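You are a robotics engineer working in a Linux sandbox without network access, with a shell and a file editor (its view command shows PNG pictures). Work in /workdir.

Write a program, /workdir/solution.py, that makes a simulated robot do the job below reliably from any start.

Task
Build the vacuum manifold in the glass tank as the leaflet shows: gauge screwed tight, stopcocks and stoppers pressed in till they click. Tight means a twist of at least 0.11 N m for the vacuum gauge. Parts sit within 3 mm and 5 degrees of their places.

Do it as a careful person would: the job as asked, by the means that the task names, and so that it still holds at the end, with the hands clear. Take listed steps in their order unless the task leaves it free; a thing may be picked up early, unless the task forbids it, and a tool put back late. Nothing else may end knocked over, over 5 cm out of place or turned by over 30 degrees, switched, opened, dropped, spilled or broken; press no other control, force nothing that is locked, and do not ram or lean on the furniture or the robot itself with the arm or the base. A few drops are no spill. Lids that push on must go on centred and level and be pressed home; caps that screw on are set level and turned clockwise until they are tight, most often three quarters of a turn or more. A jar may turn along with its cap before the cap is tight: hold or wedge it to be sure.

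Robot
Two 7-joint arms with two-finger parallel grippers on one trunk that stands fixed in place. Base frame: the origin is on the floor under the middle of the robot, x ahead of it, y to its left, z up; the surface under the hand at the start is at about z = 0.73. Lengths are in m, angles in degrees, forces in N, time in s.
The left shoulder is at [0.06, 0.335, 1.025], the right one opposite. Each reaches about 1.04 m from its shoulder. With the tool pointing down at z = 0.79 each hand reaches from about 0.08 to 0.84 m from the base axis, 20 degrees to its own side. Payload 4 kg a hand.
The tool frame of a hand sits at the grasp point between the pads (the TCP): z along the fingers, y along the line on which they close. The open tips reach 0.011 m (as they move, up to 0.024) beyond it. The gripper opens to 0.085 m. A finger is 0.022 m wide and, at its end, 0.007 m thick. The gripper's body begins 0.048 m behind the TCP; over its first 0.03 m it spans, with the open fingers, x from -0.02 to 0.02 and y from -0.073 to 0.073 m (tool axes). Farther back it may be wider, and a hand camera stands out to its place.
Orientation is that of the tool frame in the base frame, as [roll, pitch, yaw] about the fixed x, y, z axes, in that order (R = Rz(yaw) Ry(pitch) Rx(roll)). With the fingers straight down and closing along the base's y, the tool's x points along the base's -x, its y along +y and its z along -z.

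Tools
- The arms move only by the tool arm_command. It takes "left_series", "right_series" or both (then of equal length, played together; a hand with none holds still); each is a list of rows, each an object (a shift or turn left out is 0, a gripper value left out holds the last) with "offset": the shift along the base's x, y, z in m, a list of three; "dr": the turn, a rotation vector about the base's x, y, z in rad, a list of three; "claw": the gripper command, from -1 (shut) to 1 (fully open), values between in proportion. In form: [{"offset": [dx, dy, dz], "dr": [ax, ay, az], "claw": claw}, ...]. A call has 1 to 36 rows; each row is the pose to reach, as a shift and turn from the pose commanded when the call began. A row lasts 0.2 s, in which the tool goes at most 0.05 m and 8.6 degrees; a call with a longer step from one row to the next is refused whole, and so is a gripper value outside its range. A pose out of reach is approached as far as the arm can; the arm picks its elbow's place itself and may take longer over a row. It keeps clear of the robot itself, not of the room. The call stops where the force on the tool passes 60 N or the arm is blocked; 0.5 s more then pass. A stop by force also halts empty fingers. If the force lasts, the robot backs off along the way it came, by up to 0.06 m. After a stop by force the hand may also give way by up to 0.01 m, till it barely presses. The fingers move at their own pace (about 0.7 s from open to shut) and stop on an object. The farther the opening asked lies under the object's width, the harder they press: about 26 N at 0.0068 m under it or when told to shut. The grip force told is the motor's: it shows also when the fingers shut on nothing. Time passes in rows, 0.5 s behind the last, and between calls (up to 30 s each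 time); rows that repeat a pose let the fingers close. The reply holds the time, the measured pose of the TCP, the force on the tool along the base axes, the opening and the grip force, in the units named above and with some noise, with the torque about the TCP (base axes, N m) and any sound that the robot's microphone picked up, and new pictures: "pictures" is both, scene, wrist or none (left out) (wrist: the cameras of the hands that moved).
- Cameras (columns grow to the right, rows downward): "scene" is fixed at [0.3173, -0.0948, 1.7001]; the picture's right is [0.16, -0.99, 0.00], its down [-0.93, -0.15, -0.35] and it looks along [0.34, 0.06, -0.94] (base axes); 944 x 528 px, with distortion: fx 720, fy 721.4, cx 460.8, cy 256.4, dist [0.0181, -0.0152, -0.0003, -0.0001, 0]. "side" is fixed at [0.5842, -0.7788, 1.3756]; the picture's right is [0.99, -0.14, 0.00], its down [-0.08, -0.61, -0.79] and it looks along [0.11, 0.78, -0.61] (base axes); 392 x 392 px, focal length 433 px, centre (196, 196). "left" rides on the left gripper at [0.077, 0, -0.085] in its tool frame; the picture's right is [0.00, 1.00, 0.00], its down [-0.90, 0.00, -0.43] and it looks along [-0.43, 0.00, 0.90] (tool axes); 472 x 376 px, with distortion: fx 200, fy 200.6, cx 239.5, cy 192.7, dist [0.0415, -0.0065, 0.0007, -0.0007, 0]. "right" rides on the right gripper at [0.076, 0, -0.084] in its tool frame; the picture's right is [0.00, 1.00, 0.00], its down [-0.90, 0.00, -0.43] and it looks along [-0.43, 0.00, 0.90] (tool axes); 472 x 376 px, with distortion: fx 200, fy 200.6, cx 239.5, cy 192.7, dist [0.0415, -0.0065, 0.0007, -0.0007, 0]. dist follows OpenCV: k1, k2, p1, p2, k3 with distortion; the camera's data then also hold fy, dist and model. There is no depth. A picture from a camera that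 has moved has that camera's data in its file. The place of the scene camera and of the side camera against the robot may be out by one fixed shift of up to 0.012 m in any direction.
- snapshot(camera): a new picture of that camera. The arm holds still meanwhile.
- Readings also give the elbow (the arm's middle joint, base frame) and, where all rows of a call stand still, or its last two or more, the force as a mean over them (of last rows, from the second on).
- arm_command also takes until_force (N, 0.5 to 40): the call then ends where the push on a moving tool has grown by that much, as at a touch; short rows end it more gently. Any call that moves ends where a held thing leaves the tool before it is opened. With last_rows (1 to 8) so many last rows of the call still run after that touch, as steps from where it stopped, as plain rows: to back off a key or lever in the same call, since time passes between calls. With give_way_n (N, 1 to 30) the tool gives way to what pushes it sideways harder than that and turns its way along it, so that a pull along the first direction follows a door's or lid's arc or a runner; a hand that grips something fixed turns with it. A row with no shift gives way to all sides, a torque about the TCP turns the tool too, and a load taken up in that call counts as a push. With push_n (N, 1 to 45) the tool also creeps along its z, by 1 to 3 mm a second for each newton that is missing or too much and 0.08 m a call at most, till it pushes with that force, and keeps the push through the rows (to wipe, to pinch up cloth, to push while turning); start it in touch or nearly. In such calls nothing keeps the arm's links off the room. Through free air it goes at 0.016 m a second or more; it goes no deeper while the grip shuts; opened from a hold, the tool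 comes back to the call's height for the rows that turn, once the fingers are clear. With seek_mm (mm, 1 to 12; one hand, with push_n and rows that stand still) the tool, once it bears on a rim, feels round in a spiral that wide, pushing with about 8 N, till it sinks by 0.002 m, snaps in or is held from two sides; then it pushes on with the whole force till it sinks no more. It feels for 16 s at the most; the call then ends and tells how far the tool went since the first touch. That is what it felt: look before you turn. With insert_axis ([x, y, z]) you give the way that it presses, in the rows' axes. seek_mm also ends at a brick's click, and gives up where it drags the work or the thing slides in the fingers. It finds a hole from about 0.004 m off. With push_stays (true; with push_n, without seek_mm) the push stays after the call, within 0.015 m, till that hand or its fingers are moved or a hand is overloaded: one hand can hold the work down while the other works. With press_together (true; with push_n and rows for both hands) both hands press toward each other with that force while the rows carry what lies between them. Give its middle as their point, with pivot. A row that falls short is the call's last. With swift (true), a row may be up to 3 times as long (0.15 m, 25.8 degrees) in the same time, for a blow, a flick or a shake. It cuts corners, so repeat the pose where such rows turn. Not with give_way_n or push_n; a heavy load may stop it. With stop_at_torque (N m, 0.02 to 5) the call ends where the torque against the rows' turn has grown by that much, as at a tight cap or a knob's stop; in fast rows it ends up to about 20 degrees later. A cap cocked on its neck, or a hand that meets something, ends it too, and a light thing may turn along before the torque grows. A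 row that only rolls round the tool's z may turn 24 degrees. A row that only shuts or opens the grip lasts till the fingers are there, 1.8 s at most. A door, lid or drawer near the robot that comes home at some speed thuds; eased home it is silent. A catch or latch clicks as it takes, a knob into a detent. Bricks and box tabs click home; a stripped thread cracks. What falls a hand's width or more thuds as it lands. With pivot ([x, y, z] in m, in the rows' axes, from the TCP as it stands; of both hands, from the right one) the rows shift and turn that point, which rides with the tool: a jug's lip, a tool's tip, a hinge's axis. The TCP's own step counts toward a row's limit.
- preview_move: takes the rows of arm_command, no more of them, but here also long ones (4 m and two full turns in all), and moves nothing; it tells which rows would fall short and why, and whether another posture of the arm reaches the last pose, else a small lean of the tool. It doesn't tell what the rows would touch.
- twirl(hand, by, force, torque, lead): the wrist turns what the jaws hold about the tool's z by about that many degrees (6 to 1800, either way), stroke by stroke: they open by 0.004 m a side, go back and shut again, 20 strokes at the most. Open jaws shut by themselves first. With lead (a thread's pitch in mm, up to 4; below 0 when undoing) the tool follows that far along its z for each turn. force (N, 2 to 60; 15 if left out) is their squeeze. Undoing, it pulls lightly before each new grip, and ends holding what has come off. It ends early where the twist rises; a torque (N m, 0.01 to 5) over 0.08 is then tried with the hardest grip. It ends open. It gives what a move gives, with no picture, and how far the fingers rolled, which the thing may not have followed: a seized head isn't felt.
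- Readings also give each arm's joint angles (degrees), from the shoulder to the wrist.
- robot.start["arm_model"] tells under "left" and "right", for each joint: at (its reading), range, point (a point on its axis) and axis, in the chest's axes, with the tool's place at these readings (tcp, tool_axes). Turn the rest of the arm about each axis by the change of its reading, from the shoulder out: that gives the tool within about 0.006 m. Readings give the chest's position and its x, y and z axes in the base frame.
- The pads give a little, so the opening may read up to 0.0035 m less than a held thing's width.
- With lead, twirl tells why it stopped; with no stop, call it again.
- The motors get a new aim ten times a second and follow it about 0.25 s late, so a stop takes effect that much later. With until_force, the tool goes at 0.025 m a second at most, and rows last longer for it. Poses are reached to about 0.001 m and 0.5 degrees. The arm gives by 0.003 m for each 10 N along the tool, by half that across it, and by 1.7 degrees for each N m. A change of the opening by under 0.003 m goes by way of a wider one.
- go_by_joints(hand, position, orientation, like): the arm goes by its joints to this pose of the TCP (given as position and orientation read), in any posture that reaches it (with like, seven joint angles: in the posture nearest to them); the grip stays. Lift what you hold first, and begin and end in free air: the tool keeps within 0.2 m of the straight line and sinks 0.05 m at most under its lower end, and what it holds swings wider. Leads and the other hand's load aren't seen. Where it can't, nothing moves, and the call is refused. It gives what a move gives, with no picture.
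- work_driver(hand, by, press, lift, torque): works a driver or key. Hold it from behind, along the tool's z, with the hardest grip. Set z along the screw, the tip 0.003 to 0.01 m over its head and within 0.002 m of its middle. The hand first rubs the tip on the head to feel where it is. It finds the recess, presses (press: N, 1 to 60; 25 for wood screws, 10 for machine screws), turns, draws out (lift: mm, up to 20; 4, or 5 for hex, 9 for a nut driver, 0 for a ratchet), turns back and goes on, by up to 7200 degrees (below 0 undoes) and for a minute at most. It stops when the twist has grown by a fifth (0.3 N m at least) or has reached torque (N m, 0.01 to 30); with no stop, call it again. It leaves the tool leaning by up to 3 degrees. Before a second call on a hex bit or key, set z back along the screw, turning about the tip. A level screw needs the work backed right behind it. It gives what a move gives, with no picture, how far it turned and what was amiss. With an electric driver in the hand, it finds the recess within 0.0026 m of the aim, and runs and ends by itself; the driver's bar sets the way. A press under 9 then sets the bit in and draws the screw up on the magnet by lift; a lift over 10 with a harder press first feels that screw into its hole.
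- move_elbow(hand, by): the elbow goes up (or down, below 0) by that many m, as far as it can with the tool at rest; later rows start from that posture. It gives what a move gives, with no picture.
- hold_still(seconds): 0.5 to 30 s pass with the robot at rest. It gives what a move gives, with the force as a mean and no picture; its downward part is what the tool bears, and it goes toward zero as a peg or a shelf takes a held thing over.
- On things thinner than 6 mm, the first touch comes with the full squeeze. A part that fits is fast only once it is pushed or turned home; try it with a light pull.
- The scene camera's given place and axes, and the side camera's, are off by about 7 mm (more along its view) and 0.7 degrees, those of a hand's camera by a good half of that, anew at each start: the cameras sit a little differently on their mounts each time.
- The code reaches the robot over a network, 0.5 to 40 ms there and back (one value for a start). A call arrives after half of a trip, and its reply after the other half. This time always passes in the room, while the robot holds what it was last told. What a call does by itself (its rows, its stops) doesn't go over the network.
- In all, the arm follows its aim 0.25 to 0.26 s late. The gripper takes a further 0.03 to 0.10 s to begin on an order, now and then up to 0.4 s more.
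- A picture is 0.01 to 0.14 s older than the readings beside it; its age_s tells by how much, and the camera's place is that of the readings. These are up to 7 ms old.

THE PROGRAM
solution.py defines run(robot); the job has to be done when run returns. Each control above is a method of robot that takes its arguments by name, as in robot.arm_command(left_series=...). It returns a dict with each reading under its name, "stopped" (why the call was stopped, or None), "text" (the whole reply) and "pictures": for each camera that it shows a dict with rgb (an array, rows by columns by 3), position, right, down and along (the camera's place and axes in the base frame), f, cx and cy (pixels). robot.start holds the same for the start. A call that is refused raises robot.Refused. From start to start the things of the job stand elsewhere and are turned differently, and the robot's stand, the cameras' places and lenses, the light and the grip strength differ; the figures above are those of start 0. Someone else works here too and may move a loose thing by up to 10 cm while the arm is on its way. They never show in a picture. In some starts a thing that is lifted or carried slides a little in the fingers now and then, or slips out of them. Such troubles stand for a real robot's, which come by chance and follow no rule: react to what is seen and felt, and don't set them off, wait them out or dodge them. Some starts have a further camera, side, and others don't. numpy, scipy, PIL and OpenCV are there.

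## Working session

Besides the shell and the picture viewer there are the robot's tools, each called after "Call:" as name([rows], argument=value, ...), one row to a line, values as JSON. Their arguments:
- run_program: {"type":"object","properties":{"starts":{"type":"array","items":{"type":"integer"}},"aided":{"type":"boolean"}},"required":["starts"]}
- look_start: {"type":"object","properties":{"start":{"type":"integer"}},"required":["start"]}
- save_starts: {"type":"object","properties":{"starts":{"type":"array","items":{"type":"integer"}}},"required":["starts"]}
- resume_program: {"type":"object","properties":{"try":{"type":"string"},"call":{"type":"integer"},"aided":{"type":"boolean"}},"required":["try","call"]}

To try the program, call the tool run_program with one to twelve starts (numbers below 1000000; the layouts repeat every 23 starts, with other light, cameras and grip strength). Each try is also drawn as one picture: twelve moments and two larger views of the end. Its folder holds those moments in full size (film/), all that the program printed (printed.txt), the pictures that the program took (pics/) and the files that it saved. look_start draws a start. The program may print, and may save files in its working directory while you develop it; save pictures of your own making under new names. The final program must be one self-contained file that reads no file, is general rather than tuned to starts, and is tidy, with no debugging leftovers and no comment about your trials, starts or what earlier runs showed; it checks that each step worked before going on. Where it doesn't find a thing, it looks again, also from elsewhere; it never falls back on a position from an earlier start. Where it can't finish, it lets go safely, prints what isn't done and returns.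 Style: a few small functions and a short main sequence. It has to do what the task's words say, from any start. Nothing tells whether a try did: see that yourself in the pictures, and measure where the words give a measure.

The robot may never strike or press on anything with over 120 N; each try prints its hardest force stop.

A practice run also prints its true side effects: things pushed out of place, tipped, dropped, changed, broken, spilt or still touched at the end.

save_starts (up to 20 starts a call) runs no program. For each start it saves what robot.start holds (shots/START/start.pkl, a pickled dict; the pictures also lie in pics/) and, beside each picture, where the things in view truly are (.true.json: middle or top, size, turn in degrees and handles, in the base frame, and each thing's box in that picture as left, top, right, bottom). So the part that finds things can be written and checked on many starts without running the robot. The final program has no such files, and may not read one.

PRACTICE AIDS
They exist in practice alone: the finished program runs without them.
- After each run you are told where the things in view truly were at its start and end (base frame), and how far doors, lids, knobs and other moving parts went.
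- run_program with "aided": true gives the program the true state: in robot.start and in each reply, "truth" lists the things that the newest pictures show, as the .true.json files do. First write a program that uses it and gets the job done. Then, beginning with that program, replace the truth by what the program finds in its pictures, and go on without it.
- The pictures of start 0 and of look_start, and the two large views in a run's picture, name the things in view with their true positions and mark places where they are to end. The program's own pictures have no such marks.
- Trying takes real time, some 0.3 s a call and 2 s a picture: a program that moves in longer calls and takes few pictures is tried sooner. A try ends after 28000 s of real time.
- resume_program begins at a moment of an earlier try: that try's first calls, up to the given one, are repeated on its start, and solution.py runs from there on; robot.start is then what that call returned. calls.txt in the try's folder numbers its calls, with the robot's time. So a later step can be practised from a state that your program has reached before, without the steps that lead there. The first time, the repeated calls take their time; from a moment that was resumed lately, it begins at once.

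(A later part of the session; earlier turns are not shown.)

Call:
run_program(starts=[164,167,168,169,170,171,172,173,174,175], aided=true)

```text
start 164: the program ran to its end; ended at 1448 s after 850 calls; force stops 0; side effects: none; picture: runs/054_start164/film.png
truly, at the start (base frame, m): manifold tank middle [0.662, 0.069, 0.778], turned -52.0 degrees; collecting rack middle [0.403, 0.112, 0.77], turned 82.0 degrees; tank gasket middle [0.566, -0.011, 0.735], turned -39.0 degrees; manifold cover middle [0.718, -0.194, 0.739], turned -45.0 degrees; collecting tube middle [0.462, 0.245, 0.771], turned -46.0 degrees; orange cartridge middle [0.529, 0.337, 0.765], turned 175.0 degrees; collecting tube middle [0.487, 0.219, 0.771], turned -46.0 degrees; green cartridge middle [0.46, 0.326, 0.765], turned -144.0 degrees; collecting tube middle [0.512, 0.193, 0.771], turned -46.0 degrees; purple cartridge middle [0.595, 0.39, 0.765], turned 104.0 degrees; collecting tube middle [0.537, 0.167, 0.771], turned -46.0 degrees; yellow cartridge middle [0.669, 0.19, 0.765], turned 122.0 degrees; vacuum gauge middle [0.816, -0.183, 0.75], turned -136.0 degrees; stopcock middle [0.855, 0.02, 0.746], turned -153.0 degrees; cartridge stopper middle [0.542, -0.14, 0.739], turned 7.0 degrees; stopcock middle [0.51, -0.087, 0.746], turned -155.0 degrees
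truly, at the end (base frame, m): manifold tank middle [0.662, 0.069, 0.778], turned -52.0 degrees; collecting rack middle [0.663, 0.069, 0.782], turned 128.0 degrees; tank gasket middle [0.663, 0.069, 0.825], turned -52.0 degrees; manifold cover middle [0.662, 0.07, 0.835], turned -53.0 degrees; collecting tube middle [0.707, 0.012, 0.783], turned 162.0 degrees; orange cartridge middle [0.618, 0.128, 0.893], turned 153.0 degrees; collecting tube middle [0.687, 0.038, 0.783], turned -98.0 degrees; green cartridge middle [0.638, 0.101, 0.893], turned -137.0 degrees; collecting tube middle [0.638, 0.101, 0.783], turned -120.0 degrees; purple cartridge middle [0.687, 0.038, 0.893], turned 127.0 degrees; collecting tube middle [0.617, 0.127, 0.783], turned -44.0 degrees; yellow cartridge middle [0.707, 0.012, 0.893], turned 158.0 degrees; vacuum gauge middle [0.662, 0.07, 0.856], turned -114.0 degrees; stopcock middle [0.705, 0.01, 0.852], turned -51.0 degrees; cartridge stopper middle [0.618, 0.128, 0.931], turned 90.0 degrees; stopcock middle [0.636, 0.1, 0.852], turned -52.0 degrees
Not sure: the lever of a stopcock does not show clearly.
real 1854

start 167: the program ran to its end; ended at 923 s after 585 calls; force stops 0; side effects: none; picture: runs/054_start167/film.png
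truly, at the start (base frame, m): manifold tank middle [0.655, 0.027, 0.778], turned -90.0 degrees; collecting rack middle [0.513, 0.238, 0.77], turned 176.0 degrees; tank gasket middle [0.482, 0.08, 0.735], turned -108.0 degrees; manifold cover middle [0.473, -0.267, 0.739], turned 104.0 degrees; collecting tube middle [0.654, 0.312, 0.771], turned -92.0 degrees; orange cartridge middle [0.766, 0.202, 0.765], turned -5.0 degrees; collecting tube middle [0.653, 0.276, 0.771], turned -92.0 degrees; green cartridge middle [0.549, 0.333, 0.765], turned -126.0 degrees; collecting tube middle [0.652, 0.24, 0.771], turned -92.0 degrees; purple cartridge middle [0.761, 0.126, 0.765], turned -153.0 degrees; collecting tube middle [0.651, 0.204, 0.771], turned -92.0 degrees; yellow cartridge middle [0.754, -0.039, 0.765], turned -92.0 degrees; vacuum gauge middle [0.75, -0.138, 0.75], turned 75.0 degrees; stopcock middle [0.572, -0.059, 0.746], turned -8.0 degrees; cartridge stopper middle [0.487, -0.132, 0.739], turned 58.0 degrees; stopcock middle [0.647, -0.286, 0.746], turned -26.0 degrees
truly, at the end (base frame, m): manifold tank middle [0.655, 0.027, 0.778], turned -90.0 degrees; collecting rack middle [0.655, 0.026, 0.782], turned -90.0 degrees; tank gasket middle [0.655, 0.027, 0.825], turned 90.0 degrees; manifold cover middle [0.654, 0.028, 0.835], turned -90.0 degrees; collecting tube middle [0.655, -0.047, 0.783], turned 107.0 degrees; orange cartridge middle [0.655, 0.101, 0.893], turned -49.0 degrees; collecting tube middle [0.656, -0.013, 0.783], turned -179.0 degrees; green cartridge middle [0.654, 0.067, 0.893], turned -96.0 degrees; collecting tube middle [0.655, 0.066, 0.783], turned -29.0 degrees; purple cartridge middle [0.654, -0.013, 0.893], turned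 180.0 degrees; collecting tube middle [0.655, 0.1, 0.783], turned -90.0 degrees; yellow cartridge middle [0.654, -0.045, 0.893], turned -22.0 degrees; vacuum gauge middle [0.654, 0.028, 0.856], turned 89.0 degrees; stopcock middle [0.651, 0.068, 0.852], turned -91.0 degrees; cartridge stopper middle [0.655, 0.101, 0.931], turned 29.0 degrees; stopcock middle [0.651, -0.012, 0.852], turned -89.0 degrees
real 1304

start 168: the program ran to its end; ended at 1423 s after 922 calls; force stops 0; side effects: none; picture: runs/054_start168/film.png
truly, at the start (base frame, m): manifold tank middle [0.695, 0.036, 0.778], turned 97.0 degrees; collecting rack middle [0.538, 0.23, 0.77], turned -94.0 degrees; tank gasket middle [0.52, 0.027, 0.735], turned -90.0 degrees; manifold cover middle [0.52, -0.195, 0.739], turned -90.0 degrees; collecting tube middle [0.669, 0.299, 0.771], turned -89.0 degrees; orange cartridge middle [0.598, 0.268, 0.765], turned -76.0 degrees; collecting tube middle [0.67, 0.263, 0.771], turned -89.0 degrees; green cartridge middle [0.594, 0.32, 0.765], turned 53.0 degrees; collecting tube middle [0.67, 0.227, 0.771], turned -89.0 degrees; purple cartridge middle [0.604, 0.156, 0.765], turned -3.0 degrees; collecting tube middle [0.671, 0.191, 0.771], turned -89.0 degrees; yellow cartridge middle [0.439, 0.16, 0.765], turned -6.0 degrees; vacuum gauge middle [0.578, 0.002, 0.749], turned 90.0 degrees; stopcock middle [0.583, -0.21, 0.746], turned 21.0 degrees; cartridge stopper middle [0.516, -0.088, 0.739], turned -179.0 degrees; stopcock middle [0.45, 0.008, 0.746], turned -127.0 degrees
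truly, at the end (base frame, m): manifold tank middle [0.695, 0.036, 0.778], turned 97.0 degrees; collecting rack middle [0.695, 0.036, 0.782], turned 97.0 degrees; tank gasket middle [0.695, 0.036, 0.825], turned -83.0 degrees; manifold cover middle [0.695, 0.037, 0.835], turned -84.0 degrees; collecting tube middle [0.687, 0.108, 0.783], turned -60.0 degrees; orange cartridge middle [0.772, 0.033, 0.739], turned 174.0 degrees; collecting tube middle [0.69, 0.076, 0.783], turned 28.0 degrees; green cartridge middle [0.594, 0.32, 0.765], turned 53.0 degrees; collecting tube middle [0.7, -0.004, 0.783], turned -174.0 degrees; purple cartridge middle [0.604, 0.156, 0.765], turned -3.0 degrees; collecting tube middle [0.703, -0.037, 0.783], turned -92.0 degrees; yellow cartridge middle [0.439, 0.16, 0.765], turned -6.0 degrees; vacuum gauge middle [0.695, 0.037, 0.856], turned 68.0 degrees; stopcock middle [0.69, 0.109, 0.852], turned 95.0 degrees; cartridge stopper middle [0.516, -0.088, 0.739], turned -179.0 degrees; stopcock middle [0.705, -0.036, 0.853], turned 86.0 degrees
Not finished: there is no way to take the orange to its place. Not done: orange, green, purple, yellow, stopper, stopper, stopper, stopper
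real 1599

start 169: the program ran to its end; ended at 1075 s after 716 calls; force stops 0; side effects: none; picture: runs/054_start169/film.png
truly, at the start (base frame, m): manifold tank middle [0.646, 0.043, 0.778], turned -89.0 degrees; collecting rack middle [0.527, 0.328, 0.77], turned 3.0 degrees; tank gasket middle [0.533, 0.026, 0.735], turned -87.0 degrees; manifold cover middle [0.508, -0.268, 0.739], turned 80.0 degrees; collecting tube middle [0.661, 0.298, 0.771], turned -91.0 degrees; orange cartridge middle [0.58, 0.23, 0.765], turned 157.0 degrees; collecting tube middle [0.661, 0.262, 0.771], turned -91.0 degrees; green cartridge middle [0.585, 0.273, 0.765], turned 85.0 degrees; collecting tube middle [0.66, 0.226, 0.771], turned -91.0 degrees; purple cartridge middle [0.877, 0.322, 0.765], turned 168.0 degrees; collecting tube middle [0.66, 0.19, 0.771], turned -91.0 degrees; yellow cartridge middle [0.71, 0.358, 0.765], turned -109.0 degrees; vacuum gauge middle [0.704, -0.164, 0.75], turned -70.0 degrees; stopcock middle [0.453, 0.077, 0.746], turned 34.0 degrees; cartridge stopper middle [0.471, -0.006, 0.739], turned 68.0 degrees; stopcock middle [0.454, -0.098, 0.746], turned -57.0 degrees
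truly, at the end (base frame, m): manifold tank middle [0.646, 0.043, 0.778], turned -89.0 degrees; collecting rack middle [0.644, 0.045, 0.782], turned -89.0 degrees; tank gasket middle [0.645, 0.044, 0.825], turned -89.0 degrees; manifold cover middle [0.645, 0.044, 0.835], turned -89.0 degrees; collecting tube middle [0.645, -0.028, 0.783], turned 90.0 degrees; orange cartridge middle [0.644, 0.117, 0.893], turned 112.0 degrees; collecting tube middle [0.644, 0.085, 0.783], turned 1.0 degrees; green cartridge middle [0.645, 0.084, 0.893], turned 130.0 degrees; collecting tube middle [0.645, 0.005, 0.783], turned -179.0 degrees; purple cartridge middle [0.645, 0.004, 0.893], turned 77.0 degrees; collecting tube middle [0.644, 0.118, 0.783], turned -89.0 degrees; yellow cartridge middle [0.645, -0.029, 0.893], turned 129.0 degrees; vacuum gauge middle [0.645, 0.044, 0.856], turned 6.0 degrees; stopcock middle [0.641, 0.117, 0.852], turned -86.0 degrees; cartridge stopper middle [0.644, 0.117, 0.931], turned 38.0 degrees; stopcock middle [0.642, 0.084, 0.852], turned -86.0 degrees
real 1422

start 170: the program ran to its end; ended at 906 s after 579 calls; force stops 0; side effects: none; picture: runs/054_start170/film.png
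truly, at the start (base frame, m): manifold tank middle [0.662, 0.028, 0.778], turned 70.0 degrees; collecting rack middle [0.486, 0.251, 0.77], turned -81.0 degrees; tank gasket middle [0.532, 0.043, 0.735], turned -90.0 degrees; manifold cover middle [0.52, -0.195, 0.739], turned -90.0 degrees; collecting tube middle [0.652, 0.306, 0.771], turned -90.0 degrees; orange cartridge middle [0.866, 0.324, 0.765], turned 76.0 degrees; collecting tube middle [0.652, 0.27, 0.771], turned -90.0 degrees; green cartridge middle [0.759, 0.199, 0.765], turned 73.0 degrees; collecting tube middle [0.652, 0.234, 0.771], turned -90.0 degrees; purple cartridge middle [0.577, 0.314, 0.765], turned -161.0 degrees; collecting tube middle [0.652, 0.198, 0.771], turned -90.0 degrees; yellow cartridge middle [0.758, 0.285, 0.765], turned -47.0 degrees; vacuum gauge middle [0.448, -0.059, 0.75], turned 85.0 degrees; stopcock middle [0.592, -0.126, 0.746], turned 52.0 degrees; cartridge stopper middle [0.533, 0.07, 0.739], turned 159.0 degrees; stopcock middle [0.46, -0.159, 0.746], turned -49.0 degrees
truly, at the end (base frame, m): manifold tank middle [0.662, 0.027, 0.778], turned 70.0 degrees; collecting rack middle [0.662, 0.027, 0.782], turned -110.0 degrees; tank gasket middle [0.662, 0.028, 0.825], turned -111.0 degrees; manifold cover middle [0.662, 0.028, 0.835], turned -111.0 degrees; collecting tube middle [0.648, -0.01, 0.783], turned -20.0 degrees; orange cartridge middle [0.636, -0.04, 0.893], turned 26.0 degrees; collecting tube middle [0.676, 0.065, 0.783], turned -35.0 degrees; green cartridge middle [0.648, -0.01, 0.893], turned -8.0 degrees; collecting tube middle [0.637, -0.041, 0.783], turned -110.0 degrees; purple cartridge middle [0.677, 0.065, 0.893], turned -46.0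 degrees; collecting tube middle [0.687, 0.096, 0.783], turned -111.0 degrees; yellow cartridge middle [0.688, 0.096, 0.893], turned 7.0 degrees; vacuum gauge middle [0.662, 0.028, 0.856], turned 79.0 degrees; stopcock middle [0.65, -0.01, 0.852], turned 67.0 degrees; cartridge stopper middle [0.648, -0.01, 0.931], turned -163.0 degrees; stopcock middle [0.639, -0.041, 0.852], turned 69.0 degrees
real 1241

start 171: the program ran to its end; ended at 900 s after 563 calls; force stops 0; side effects: none; picture: runs/054_start171/film.png
truly, at the start (base frame, m): manifold tank middle [0.621, 0.089, 0.778], turned 88.0 degrees; collecting rack middle [0.519, 0.336, 0.77], turned -167.0 degrees; tank gasket middle [0.522, 0.073, 0.735], turned -91.0 degrees; manifold cover middle [0.52, -0.145, 0.739], turned -90.0 degrees; collecting tube middle [0.657, 0.367, 0.771], turned -93.0 degrees; orange cartridge middle [0.5, 0.244, 0.765], turned 98.0 degrees; collecting tube middle [0.655, 0.331, 0.771], turned -93.0 degrees; green cartridge middle [0.752, 0.067, 0.765], turned -131.0 degrees; collecting tube middle [0.654, 0.295, 0.771], turned -93.0 degrees; purple cartridge middle [0.734, 0.186, 0.765], turned -158.0 degrees; collecting tube middle [0.652, 0.259, 0.771], turned -93.0 degrees; yellow cartridge middle [0.817, 0.34, 0.765], turned -101.0 degrees; vacuum gauge middle [0.721, 0.129, 0.75], turned -133.0 degrees; stopcock middle [0.452, -0.02, 0.746], turned -161.0 degrees; cartridge stopper middle [0.453, -0.116, 0.739], turned -110.0 degrees; stopcock middle [0.583, -0.097, 0.746], turned 157.0 degrees
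truly, at the end (base frame, m): manifold tank middle [0.621, 0.089, 0.778], turned 88.0 degrees; collecting rack middle [0.623, 0.088, 0.782], turned -92.0 degrees; tank gasket middle [0.621, 0.089, 0.825], turned -93.0 degrees; manifold cover middle [0.621, 0.088, 0.835], turned -93.0 degrees; collecting tube middle [0.624, 0.128, 0.783], turned -3.0 degrees; orange cartridge middle [0.617, 0.015, 0.893], turned -175.0 degrees; collecting tube middle [0.621, 0.048, 0.783], turned -2.0 degrees; green cartridge middle [0.619, 0.048, 0.893], turned 166.0 degrees; collecting tube middle [0.625, 0.161, 0.783], turned -92.0 degrees; purple cartridge middle [0.623, 0.128, 0.893], turned -70.0 degrees; collecting tube middle [0.62, 0.015, 0.783], turned -93.0 degrees; yellow cartridge middle [0.625, 0.162, 0.893], turned -179.0 degrees; vacuum gauge middle [0.621, 0.088, 0.856], turned -151.0 degrees; stopcock middle [0.62, 0.015, 0.852], turned 87.0 degrees; cartridge stopper middle [0.617, 0.015, 0.931], turned -23.0 degrees; stopcock middle [0.622, 0.048, 0.852], turned 87.0 degrees
real 1274

start 172: the program ran to its end; ended at 981 s after 617 calls; force stops 0; side effects: none; picture: runs/054_start172/film.png
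truly, at the start (base frame, m): manifold tank middle [0.655, 0.027, 0.778], turned -90.0 degrees; collecting rack middle [0.498, 0.255, 0.77], turned 70.0 degrees; tank gasket middle [0.52, 0.027, 0.735], turned -90.0 degrees; manifold cover middle [0.506, -0.186, 0.739], turned -90.0 degrees; collecting tube middle [0.64, 0.322, 0.771], turned -88.0 degrees; orange cartridge middle [0.762, 0.303, 0.765], turned -59.0 degrees; collecting tube middle [0.641, 0.286, 0.771], turned -88.0 degrees; green cartridge middle [0.604, 0.166, 0.765], turned -79.0 degrees; collecting tube middle [0.642, 0.25, 0.771], turned -88.0 degrees; purple cartridge middle [0.75, 0.026, 0.765], turned 18.0 degrees; collecting tube middle [0.643, 0.214, 0.771], turned -88.0 degrees; yellow cartridge middle [0.58, 0.108, 0.765], turned 53.0 degrees; vacuum gauge middle [0.75, -0.058, 0.75], turned -75.0 degrees; stopcock middle [0.438, -0.08, 0.746], turned -52.0 degrees; cartridge stopper middle [0.755, 0.102, 0.739], turned -151.0 degrees; stopcock middle [0.571, -0.21, 0.746], turned -27.0 degrees
truly, at the end (base frame, m): manifold tank middle [0.655, 0.027, 0.778], turned -90.0 degrees; collecting rack middle [0.654, 0.026, 0.782], turned -90.0 degrees; tank gasket middle [0.655, 0.027, 0.825], turned 90.0 degrees; manifold cover middle [0.655, 0.027, 0.835], turned 90.0 degrees; collecting tube middle [0.653, -0.047, 0.783], turned 90.0 degrees; orange cartridge middle [0.655, 0.1, 0.893], turned -59.0 degrees; green cartridge middle [0.655, 0.067, 0.893], turned -94.0 degrees; collecting tube middle [0.653, -0.014, 0.783], turned 179.0 degrees; purple cartridge middle [0.655, -0.013, 0.893], turned -57.0 degrees; collecting tube middle [0.653, 0.099, 0.783], turned -90.0 degrees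; yellow cartridge middle [0.655, -0.046, 0.893], turned -23.0 degrees; vacuum gauge middle [0.655, 0.027, 0.856], turned -45.0 degrees; stopcock middle [0.652, 0.1, 0.852], turned -90.0 degrees; cartridge stopper middle [0.655, 0.1, 0.931], turned 179.0 degrees; stopcock middle [0.652, -0.013, 0.852], turned -90.0 degrees; cartridge stopper middle [0.655, -0.013, 0.931], turned -159.0 degrees
real 1320

start 173: the program ran to its end; ended at 1049 s after 662 calls; force stops 0; side effects: none; picture: runs/054_start173/film.png
truly, at the start (base frame, m): manifold tank middle [0.633, 0.034, 0.778], turned 85.0 degrees; collecting rack middle [0.522, 0.273, 0.77], turned 91.0 degrees; tank gasket middle [0.52, 0.027, 0.735], turned -90.0 degrees; manifold cover middle [0.524, -0.256, 0.739], turned -59.0 degrees; collecting tube middle [0.652, 0.306, 0.771], turned -90.0 degrees; orange cartridge middle [0.588, 0.233, 0.765], turned 91.0 degrees; collecting tube middle [0.652, 0.27, 0.771], turned -90.0 degrees; green cartridge middle [0.835, 0.284, 0.765], turned 32.0 degrees; collecting tube middle [0.652, 0.234, 0.771], turned -90.0 degrees; purple cartridge middle [0.454, 0.278, 0.765], turned -41.0 degrees; collecting tube middle [0.652, 0.198, 0.771], turned -90.0 degrees; yellow cartridge middle [0.738, 0.148, 0.765], turned 12.0 degrees; vacuum gauge middle [0.841, -0.235, 0.75], turned -1.0 degrees; stopcock middle [0.728, -0.086, 0.746], turned -135.0 degrees; cartridge stopper middle [0.454, -0.043, 0.739], turned 119.0 degrees; stopcock middle [0.461, 0.027, 0.746], turned -167.0 degrees
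truly, at the end (base frame, m): manifold tank middle [0.621, 0.007, 0.778], turned 85.0 degrees; collecting rack middle [0.621, 0.007, 0.782], turned 85.0 degrees; tank gasket middle [0.621, 0.007, 0.825], turned -96.0 degrees; manifold cover middle [0.621, 0.008, 0.835], turned -96.0 degrees; collecting tube middle [0.625, 0.047, 0.783], turned -5.0 degrees; orange cartridge middle [0.613, -0.065, 0.893], turned 174.0 degrees; collecting tube middle [0.617, -0.033, 0.783], turned -4.0 degrees; green cartridge middle [0.616, -0.032, 0.893], turned -33.0 degrees; collecting tube middle [0.628, 0.079, 0.783], turned -95.0 degrees; purple cartridge middle [0.625, 0.047, 0.893], turned -61.0 degrees; collecting tube middle [0.614, -0.067, 0.783], turned -96.0 degrees; yellow cartridge middle [0.628, 0.08, 0.893], turned 96.0 degrees; vacuum gauge middle [0.621, 0.008, 0.856], turned -64.0 degrees; stopcock middle [0.631, 0.08, 0.852], turned 86.0 degrees; cartridge stopper middle [0.616, -0.032, 0.931], turned -141.0 degrees; stopcock middle [0.616, -0.065, 0.852], turned 84.0 degrees
real 1302

start 174: the program ran to its end; ended at 622 s after 418 calls; force stops 0; side effects: none; picture: runs/054_start174/film.png
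truly, at the start (base frame, m): manifold tank middle [0.63, 0.008, 0.778], turned -94.0 degrees; collecting rack middle [0.511, 0.249, 0.77], turned -90.0 degrees; tank gasket middle [0.51, 0.043, 0.735], turned -91.0 degrees; manifold cover middle [0.52, -0.195, 0.739], turned -90.0 degrees; collecting tube middle [0.662, 0.323, 0.771], turned -88.0 degrees; orange cartridge middle [0.76, 0.161, 0.765], turned -25.0 degrees; collecting tube middle [0.663, 0.287, 0.771], turned -88.0 degrees; green cartridge middle [0.58, 0.278, 0.765], turned -155.0 degrees; collecting tube middle [0.665, 0.251, 0.771], turned -88.0 degrees; purple cartridge middle [0.459, 0.211, 0.765], turned 115.0 degrees; collecting tube middle [0.666, 0.216, 0.771], turned -88.0 degrees; yellow cartridge middle [0.619, 0.16, 0.765], turned 26.0 degrees; vacuum gauge middle [0.749, 0.032, 0.75], turned -24.0 degrees; stopcock middle [0.826, -0.272, 0.746], turned 20.0 degrees; cartridge stopper middle [0.437, 0.057, 0.739], turned 68.0 degrees; stopcock middle [0.728, -0.031, 0.746], turned -155.0 degrees
truly, at the end (base frame, m): manifold tank middle [0.63, 0.008, 0.778], turned -94.0 degrees; collecting rack middle [0.63, 0.008, 0.782], turned 86.0 degrees; tank gasket middle [0.63, 0.007, 0.831], turned -82.0 degrees; manifold cover middle [0.52, -0.195, 0.739], turned -90.0 degrees; collecting tube middle [0.633, 0.048, 0.783], turned -5.0 degrees; orange cartridge middle [0.76, 0.161, 0.765], turned -25.0 degrees; collecting tube middle [0.624, -0.066, 0.783], turned 86.0 degrees; green cartridge middle [0.58, 0.278, 0.765], turned -155.0 degrees; collecting tube middle [0.626, -0.032, 0.783], turned 153.0 degrees; purple cartridge middle [0.459, 0.211, 0.765], turned 115.0 degrees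; collecting tube middle [0.635, 0.08, 0.783], turned -94.0 degrees; yellow cartridge middle [0.619, 0.16, 0.765], turned 26.0 degrees; vacuum gauge middle [0.749, 0.032, 0.75], turned -24.0 degrees; stopcock middle [0.826, -0.272, 0.746], turned 20.0 degrees; cartridge stopper middle [0.492, 0.299, 0.739], turned 99.0 degrees; stopcock middle [0.728, -0.031, 0.746], turned -155.0 degrees
Not finished: there is no way to take the gasket to its place. Not done: gasket, cover, gauge, stopcock, stopcock, stopcock, stopcock, orange, green, purple, yellow, stopper, stopper, stopper, stopper
real 889

start 175: the program ran to its end; ended at 1145 s after 701 calls; force stops 0; side effects: none; picture: runs/054_start175/film.png
truly, at the start (base frame, m): manifold tank middle [0.656, -0.022, 0.778], turned -90.0 degrees; collecting rack middle [0.488, 0.203, 0.77], turned -86.0 degrees; tank gasket middle [0.52, -0.023, 0.735], turned -90.0 degrees; manifold cover middle [0.543, -0.305, 0.739], turned -114.0 degrees; collecting tube middle [0.668, 0.239, 0.771], turned -91.0 degrees; orange cartridge middle [0.604, 0.136, 0.765], turned 143.0 degrees; collecting tube middle [0.667, 0.203, 0.771], turned -91.0 degrees; green cartridge middle [0.561, 0.128, 0.765], turned -36.0 degrees; collecting tube middle [0.666, 0.167, 0.771], turned -91.0 degrees; purple cartridge middle [0.752, 0.006, 0.765], turned 99.0 degrees; collecting tube middle [0.665, 0.131, 0.771], turned -91.0 degrees; yellow cartridge middle [0.576, 0.031, 0.765], turned -145.0 degrees; vacuum gauge middle [0.803, -0.318, 0.75], turned -107.0 degrees; stopcock middle [0.78, -0.264, 0.746], turned 28.0 degrees; cartridge stopper middle [0.46, -0.133, 0.739], turned 64.0 degrees; stopcock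 middle [0.765, -0.214, 0.736], turned 66.0 degrees
truly, at the end (base frame, m): manifold tank middle [0.656, -0.022, 0.778], turned -90.0 degrees; collecting rack middle [0.655, -0.02, 0.782], turned 89.0 degrees; tank gasket middle [0.656, -0.021, 0.825], turned 90.0 degrees; manifold cover middle [0.656, -0.021, 0.835], turned 90.0 degrees; collecting tube middle [0.654, -0.093, 0.783], turned 89.0 degrees; orange cartridge middle [0.656, 0.052, 0.893], turned 84.0 degrees; collecting tube middle [0.655, -0.061, 0.783], turned 180.0 degrees; green cartridge middle [0.656, 0.019, 0.893], turned 24.0 degrees; collecting tube middle [0.656, 0.02, 0.783], turned 178.0 degrees; purple cartridge middle [0.657, -0.061, 0.893], turned 7.0 degrees; collecting tube middle [0.657, 0.052, 0.783], turned 89.0 degrees; yellow cartridge middle [0.656, -0.093, 0.893], turned 125.0 degrees; vacuum gauge middle [0.656, -0.021, 0.856], turned -62.0 degrees; stopcock middle [0.654, -0.061, 0.852], turned -91.0 degrees; cartridge stopper middle [0.656, 0.019, 0.931], turned 78.0 degrees; stopcock middle [0.654, -0.094, 0.852], turned -90.0 degrees
real 1480
```

```bash
cd /workdir; grep -nE "MOVE|placed|TROUBLE|found" runs/054_start174/log.txt | tail -45 | cut -c1-220
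```

```text
64:[58 84]    found stopcock [455.4 -88.  746.5] 0 0.87 None T?
65:[58 84]    found stopcock [727.  -86.3 746.5] 0 0.84 None T?
66:[58 84]    found stopper [ 453.1 -278.1  739.3] 0 0.8 None T?
67:[58 84]    found stopper [437.5  56.8 739.3] 0 0.78 None T[-0.5  0.2 -0.3] tilt 0
68:[58 84]    found tube [666.1 215.5 771. ] 0 0.76 None T[-0.1  0.5  0. ] tilt 0
69:[58 84]    found gauge [748.6  32.  750. ] 0 0.61 None T[ 0.4 -0.   0. ] tilt 0
70:[58 84]    found tube [663.3 287.6 771. ] 0 0.6 None T[-0.3 -0.6  0. ] tilt 0
71:[58 84]    found tube [661.6 323.4 771. ] 0 0.59 None T[ 0.4 -0.4  0. ] tilt 0
72:[58 84]    found tube [664.6 251.7 771. ] 0 0.57 None T[ 0.4 -0.7  0. ] tilt 0
75:[59 84] MOVE rack [511.  249.2 769.8] 0 left 0.9 lean 0 open 36 36 to seat
102:[79 156]    placed rack 0.69 True [ 0.1 -0.9  0. ] [0.  0.  0.3] T[ 0.7 -0.   0.2] tilt 0 dyaw -0.1
104:[80 156] MOVE tube [666.1 215.5 771. ] 0 left 6.8 lean 8 open 38 21 to seat
134:[101 185] MOVE tube [663.4 287.6 771. ] 0 left 10.9 lean 8 open 38 21 to seat
164:[122 216] MOVE tube [661.7 323.5 771. ] 0 left 2.0 lean 0 open 38 38 to seat
194:[143 246] MOVE tube [664.8 251.7 771. ] 0 left 2.5 lean 0 open 38 38 to seat
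204:[151 257] TROUBLE the tube slipped in the fingers
215:[166 274]    found tube stand [692.2 270.6 743.5] 0 0.69 [ 0.1 -0.3  0. ] 
216:[166 274]    found tube [665.7 251.2 771. ] 0 0.68 [  0.8  -0.7 -44.4] T[ 0.3 -0.2  0. ] tilt 0
218:[167 274] MOVE tube [665.7 251.2 771. ] 0 left 2.5 lean 0 open 38 38 to seat
254:[191 306] MOVE gasket [510.   43.3 735.5] 0 left 1.1 lean 0 open 82 82 to seat
266:[200 327] TROUBLE the gasket slipped in the fingers
267:[200 327] TROUBLE the gasket slipped in the fingers
280:[218 344]    found gasket [519.8  40.8 728.1] 0 0.62 [ -59.8    1.9 -134. ] T[0.2 0.2 6.9] tilt 180 dyaw 0.3
282:[219 344] MOVE stopper [437.3  56.8 739.3] 0 left 5.0 lean 0 open 39.8 39.8 to (None, array([556.1, 196.7, 730. ]), 0)
310:[241 383] MOVE stopper [556.  196.4 739.3] 0 left 5.0 lean 0 open 39.8 39.8 to (None, array([500.3, 180.8, 730. ]), 0)
338:[263 412] MOVE stopper [500.8 180.7 739.3] 0 left 5.0 lean 0 open 39.8 39.8 to (None, array([492.2, 300. , 730. ]), 0)
365:[283 441] TROUBLE there is no way to take the gasket to its place
374:[295 451]    found gasket [520.1  40.8 735.3] 180 0.63 [ 0.3 -0.  18.2] T[-0.1  0.2 -0.3] tilt 180 dyaw 0.3
379:[301 461]    found gasket [520.   40.9 735. ] 180 0.65 [-0.1  0.1 -0.3] T[-0.   0.1 -0. ] tilt 180 dyaw 0.3
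381:[301 461] TROUBLE there is no way to take the gasket to its place
390:[313 472]    found gasket [519.9  40.7 727.7] 0 0.67 [ -0.1  -0.1 -18.3] T[0.1 0.3 7.3] tilt 180 dyaw 0.4
392:[313 472] TROUBLE there is no way to take the gasket to its place
401:[325 484]    found gasket [519.9  40.7 734.9] 179 0.56 [-0.1 -0.1 18.2] T[0.1 0.3 0.1] tilt 180 dyaw 0.3
406:[331 494]    found gasket [520.   40.7 735.5] 0 0.47 [  0.2   0.1 -10.4] T[-0.   0.3 -0.5] tilt 180 dyaw 0.3
408:[332 494] MOVE gasket [520.   40.7 735.5] 0 left 1.7 lean 0 open 71 82 to seat
432:[351 525] TROUBLE the fingers did not shut on the gasket as they should
433:[351 525] TROUBLE the fingers did not shut on the gasket as they should
446:[369 545]    found gasket [630.1   7.2 831.4] 180 0.59 [-0.2 -1.3 10.9] T[-0.1 -0.2 -0.4] tilt 180 dyaw 0.0
448:[369 545] TROUBLE there is no way to take the gasket to its place
460:[385 569]    found gasket [630.3   7.  831.2] 180 0.56 [ 0.3 -0.2 -0.1] T[-0.3  0.  -0.2] tilt 180 dyaw 0.0
462:[385 569] TROUBLE there is no way to take the gasket to its place
474:[401 592]    found gasket [630.3   6.9 831.4] 180 0.6 [-0.1 -0.1  0.2] T[-0.3  0.1 -0.4] tilt 180 dyaw 0.0
476:[401 592] TROUBLE there is no way to take the gasket to its place
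488:[417 615]    found gasket [630.3   7.1 831.6] 180 0.6 [0.1 0.1 0.2] T[-0.3 -0.1 -0.6] tilt 180 dyaw 0.1
490:[417 615] TROUBLE there is no way to take the gasket to its place
```

```bash
cd /workdir && grep -nE "MOVE|placed|TROUBLE|found" runs/054_start168/log.txt | tail -n +24 | cut -c1-220
```

```text
94:[87 159]    found gauge [578.6   2.  748.9] 90 0.6 [0.  0.2 1.3] T[-0.6 -0.   0.1] tilt 90
125:[130 215]    found stopper [516.  -87.2 738.5] 90 0.56 None T[-0.  -0.8  0.5] tilt 90
136:[144 240]    found stopper [516.  -87.5 738.7] 89 0.52 [-0.  -0.3 -0. ] T[ 0.  -0.5  0.3] tilt 90
139:[146 254] MOVE rack [537.8 230.  769.8] 0 left 2.3 lean 8 open 36 36 to seat
166:[166 294]    placed rack 0.58 True [ 1.  -0.8  0. ] [0.  0.  0.3] T[-0.5  0.4  0.2] tilt 0 dyaw -0.1
168:[167 294] MOVE tube [670.8 191.2 771. ] 0 left 12.3 lean 35 open 38 21 to seat
197:[187 333] MOVE tube [668.9 299.1 771. ] 0 left 8.7 lean 0 open 38 27 to seat
228:[209 360] MOVE tube [670.2 227.3 771. ] 0 left 4.7 lean 8 open 38 38 to seat
261:[232 388] MOVE tube [669.5 263.1 771. ] 0 left 3.3 lean 0 open 38 38 to seat
290:[252 414] MOVE gasket [520.   27.3 735.5] 0 left 3.4 lean 0 open 82 82 to seat
326:[280 458]    placed gasket 0.78 True [-0.   0.3  0. ] [0.  0.  0.1] T[-0.1  0.4 -0.5] tilt 0 dyaw 0.1
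328:[281 458] MOVE cover [ 520.  -194.7  739. ] 0 left 5.2 lean 0 open 82 82 to seat
357:[302 499]    placed cover 1.0 True [0.6 0.4 0. ] [ 0.   0.  -0.6] T[ 0.5 -0.2  0. ] tilt 0 dyaw 0.5
360:[304 510] MOVE gauge [578.6   2.  748.9] 90 right 10.9 lean 90 open 59.7 59.7 to (None, array([529.2,  90.5, 748.8]), 90)
396:[337 562]    found gauge [515.3  75.5 748.8] 91 0.67 [-0.2 -0.8  0.4] T[-0.3 -0.5  0.2] tilt 90
399:[340 567] MOVE gauge [515.3  75.5 748.8] 91 left 7.6 lean 55 open 59.7 59.7 to seat
432:[364 604]    placed gauge 0.63 True [-0.4 -1.9  0. ] [0. 0. 0.] T[-0.2  1.3  0. ] tilt 0
496:[424 728] MOVE stopcock [452.2   6.5 746.5] 0 right 1.9 lean 8 open 36.5 36.5 to seat
522:[442 757]    placed stopcock 0.73 True [ 0.5 -0.3  0. ] [0. 0. 1.] T[ 0.5 -0.4  0.5] tilt 0 dyaw -2.0
524:[443 757] MOVE stopcock [ 439.7 -147.   746.5] 0 right 7.7 lean 16 open 36.5 36.5 to seat
553:[464 788]    placed stopcock 0.89 True [-0.3  0.5  0. ] [ 0.  0. -0.] T?
555:[465 788] MOVE stopcock [ 454.7 -204.   746.5] 0 right 11.4 lean 35 open 36.5 36.5 to seat
595:[500 831]    placed stopcock 0.76 True [-0.  -0.4  0. ] [ 0.   0.  22.6] T?
615:[522 857]    placed stopcock 0.84 True [-0.2 -0.5  0. ] [ 0.   0.  -0.3] T?
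619:[525 863] MOVE stopcock [ 581.7 -207.   746.5] 0 left 8.6 lean 25 open 36.5 36.5 to seat
650:[548 895]    placed stopcock 0.78 True [-0.  -0.6  0. ] [0.  0.  4.9] T[0.1 0.3 0.5] tilt 0 dyaw -6.0
663:[560 910]    placed stopcock 0.9 True [ 0.  -0.3  0. ] [ 0.   0.  -0.2] T[-0.   0.3  0.5] tilt 0 dyaw -0.9
665:[561 910] MOVE orange [597.4 267.4 764.9] 0 left 3.3 lean 16 open 41.4 41.4 to seat
737:[614 980] TROUBLE the orange did not go in
802:[661 1036] TROUBLE the orange did not go in
894:[747 1144]    placed orange 0.22 True [ 1.7 -2.7  0. ] [0. 0. 0.] T?
906:[763 1167]    found orange [772.   33.2 738.7] 89 0.72 [  66.2  103.2 -120.1] T[ 0.  -0.2  0.3] tilt 89
918:[779 1190]    found orange [771.8  32.9 738. ] 87 0.69 [-0.  -0.4 -1.8] T[0.2 0.1 1. ] tilt 89
919:[779 1190] TROUBLE there is no way to take the orange to its place
931:[795 1216]    found orange [771.7  33.4 738.5] 87 0.69 [-0.2  0.5  0.8] T[ 0.3 -0.4  0.5] tilt 89
933:[795 1216] TROUBLE there is no way to take the orange to its place
945:[811 1246]    found orange [771.7  33.4 738.4] 88 0.68 [-0.  0.  0.] T[ 0.3 -0.4  0.6] tilt 89
947:[811 1246] TROUBLE there is no way to take the orange to its place
963:[833 1275]    found orange [771.8  33.2 738.4] 87 0.7 [ 0.1 -0.2 -0.2] T[ 0.2 -0.2  0.6] tilt 89
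965:[833 1275] TROUBLE there is no way to take the orange to its place
977:[849 1300]    found orange [771.9  33.3 738.4] 88 0.67 [-0.   0.1  0.2] T[ 0.1 -0.3  0.6] tilt 89
979:[849 1300] TROUBLE there is no way to take the orange to its place
991:[865 1325]    found orange [771.7  33.1 738.4] 87 0.66 [-0.  -0.3 -0.1] T[ 0.3 -0.1  0.6] tilt 89
993:[865 1325] TROUBLE there is no way to take the orange to its place
1005:[881 1355]    found orange [771.9  33.3 738.2] 87 0.69 [ 0.1  0.2 -0.3] T[ 0.1 -0.3  0.8] tilt 89
1007:[881 1355] TROUBLE there is no way to take the orange to its place
1024:[904 1387]    found orange [771.9  33.4 738.4] 87 0.71 [0.  0.1 0.4] T[ 0.1 -0.4  0.6] tilt 89
1026:[904 1387] TROUBLE there is no way to take the orange to its place
1038:[920 1414]    found orange [771.8  33.4 738.6] 88 0.67 [-0.  -0.   0.4] T[ 0.2 -0.4  0.4] tilt 89
1040:[920 1414] TROUBLE there is no way to take the orange to its place
```

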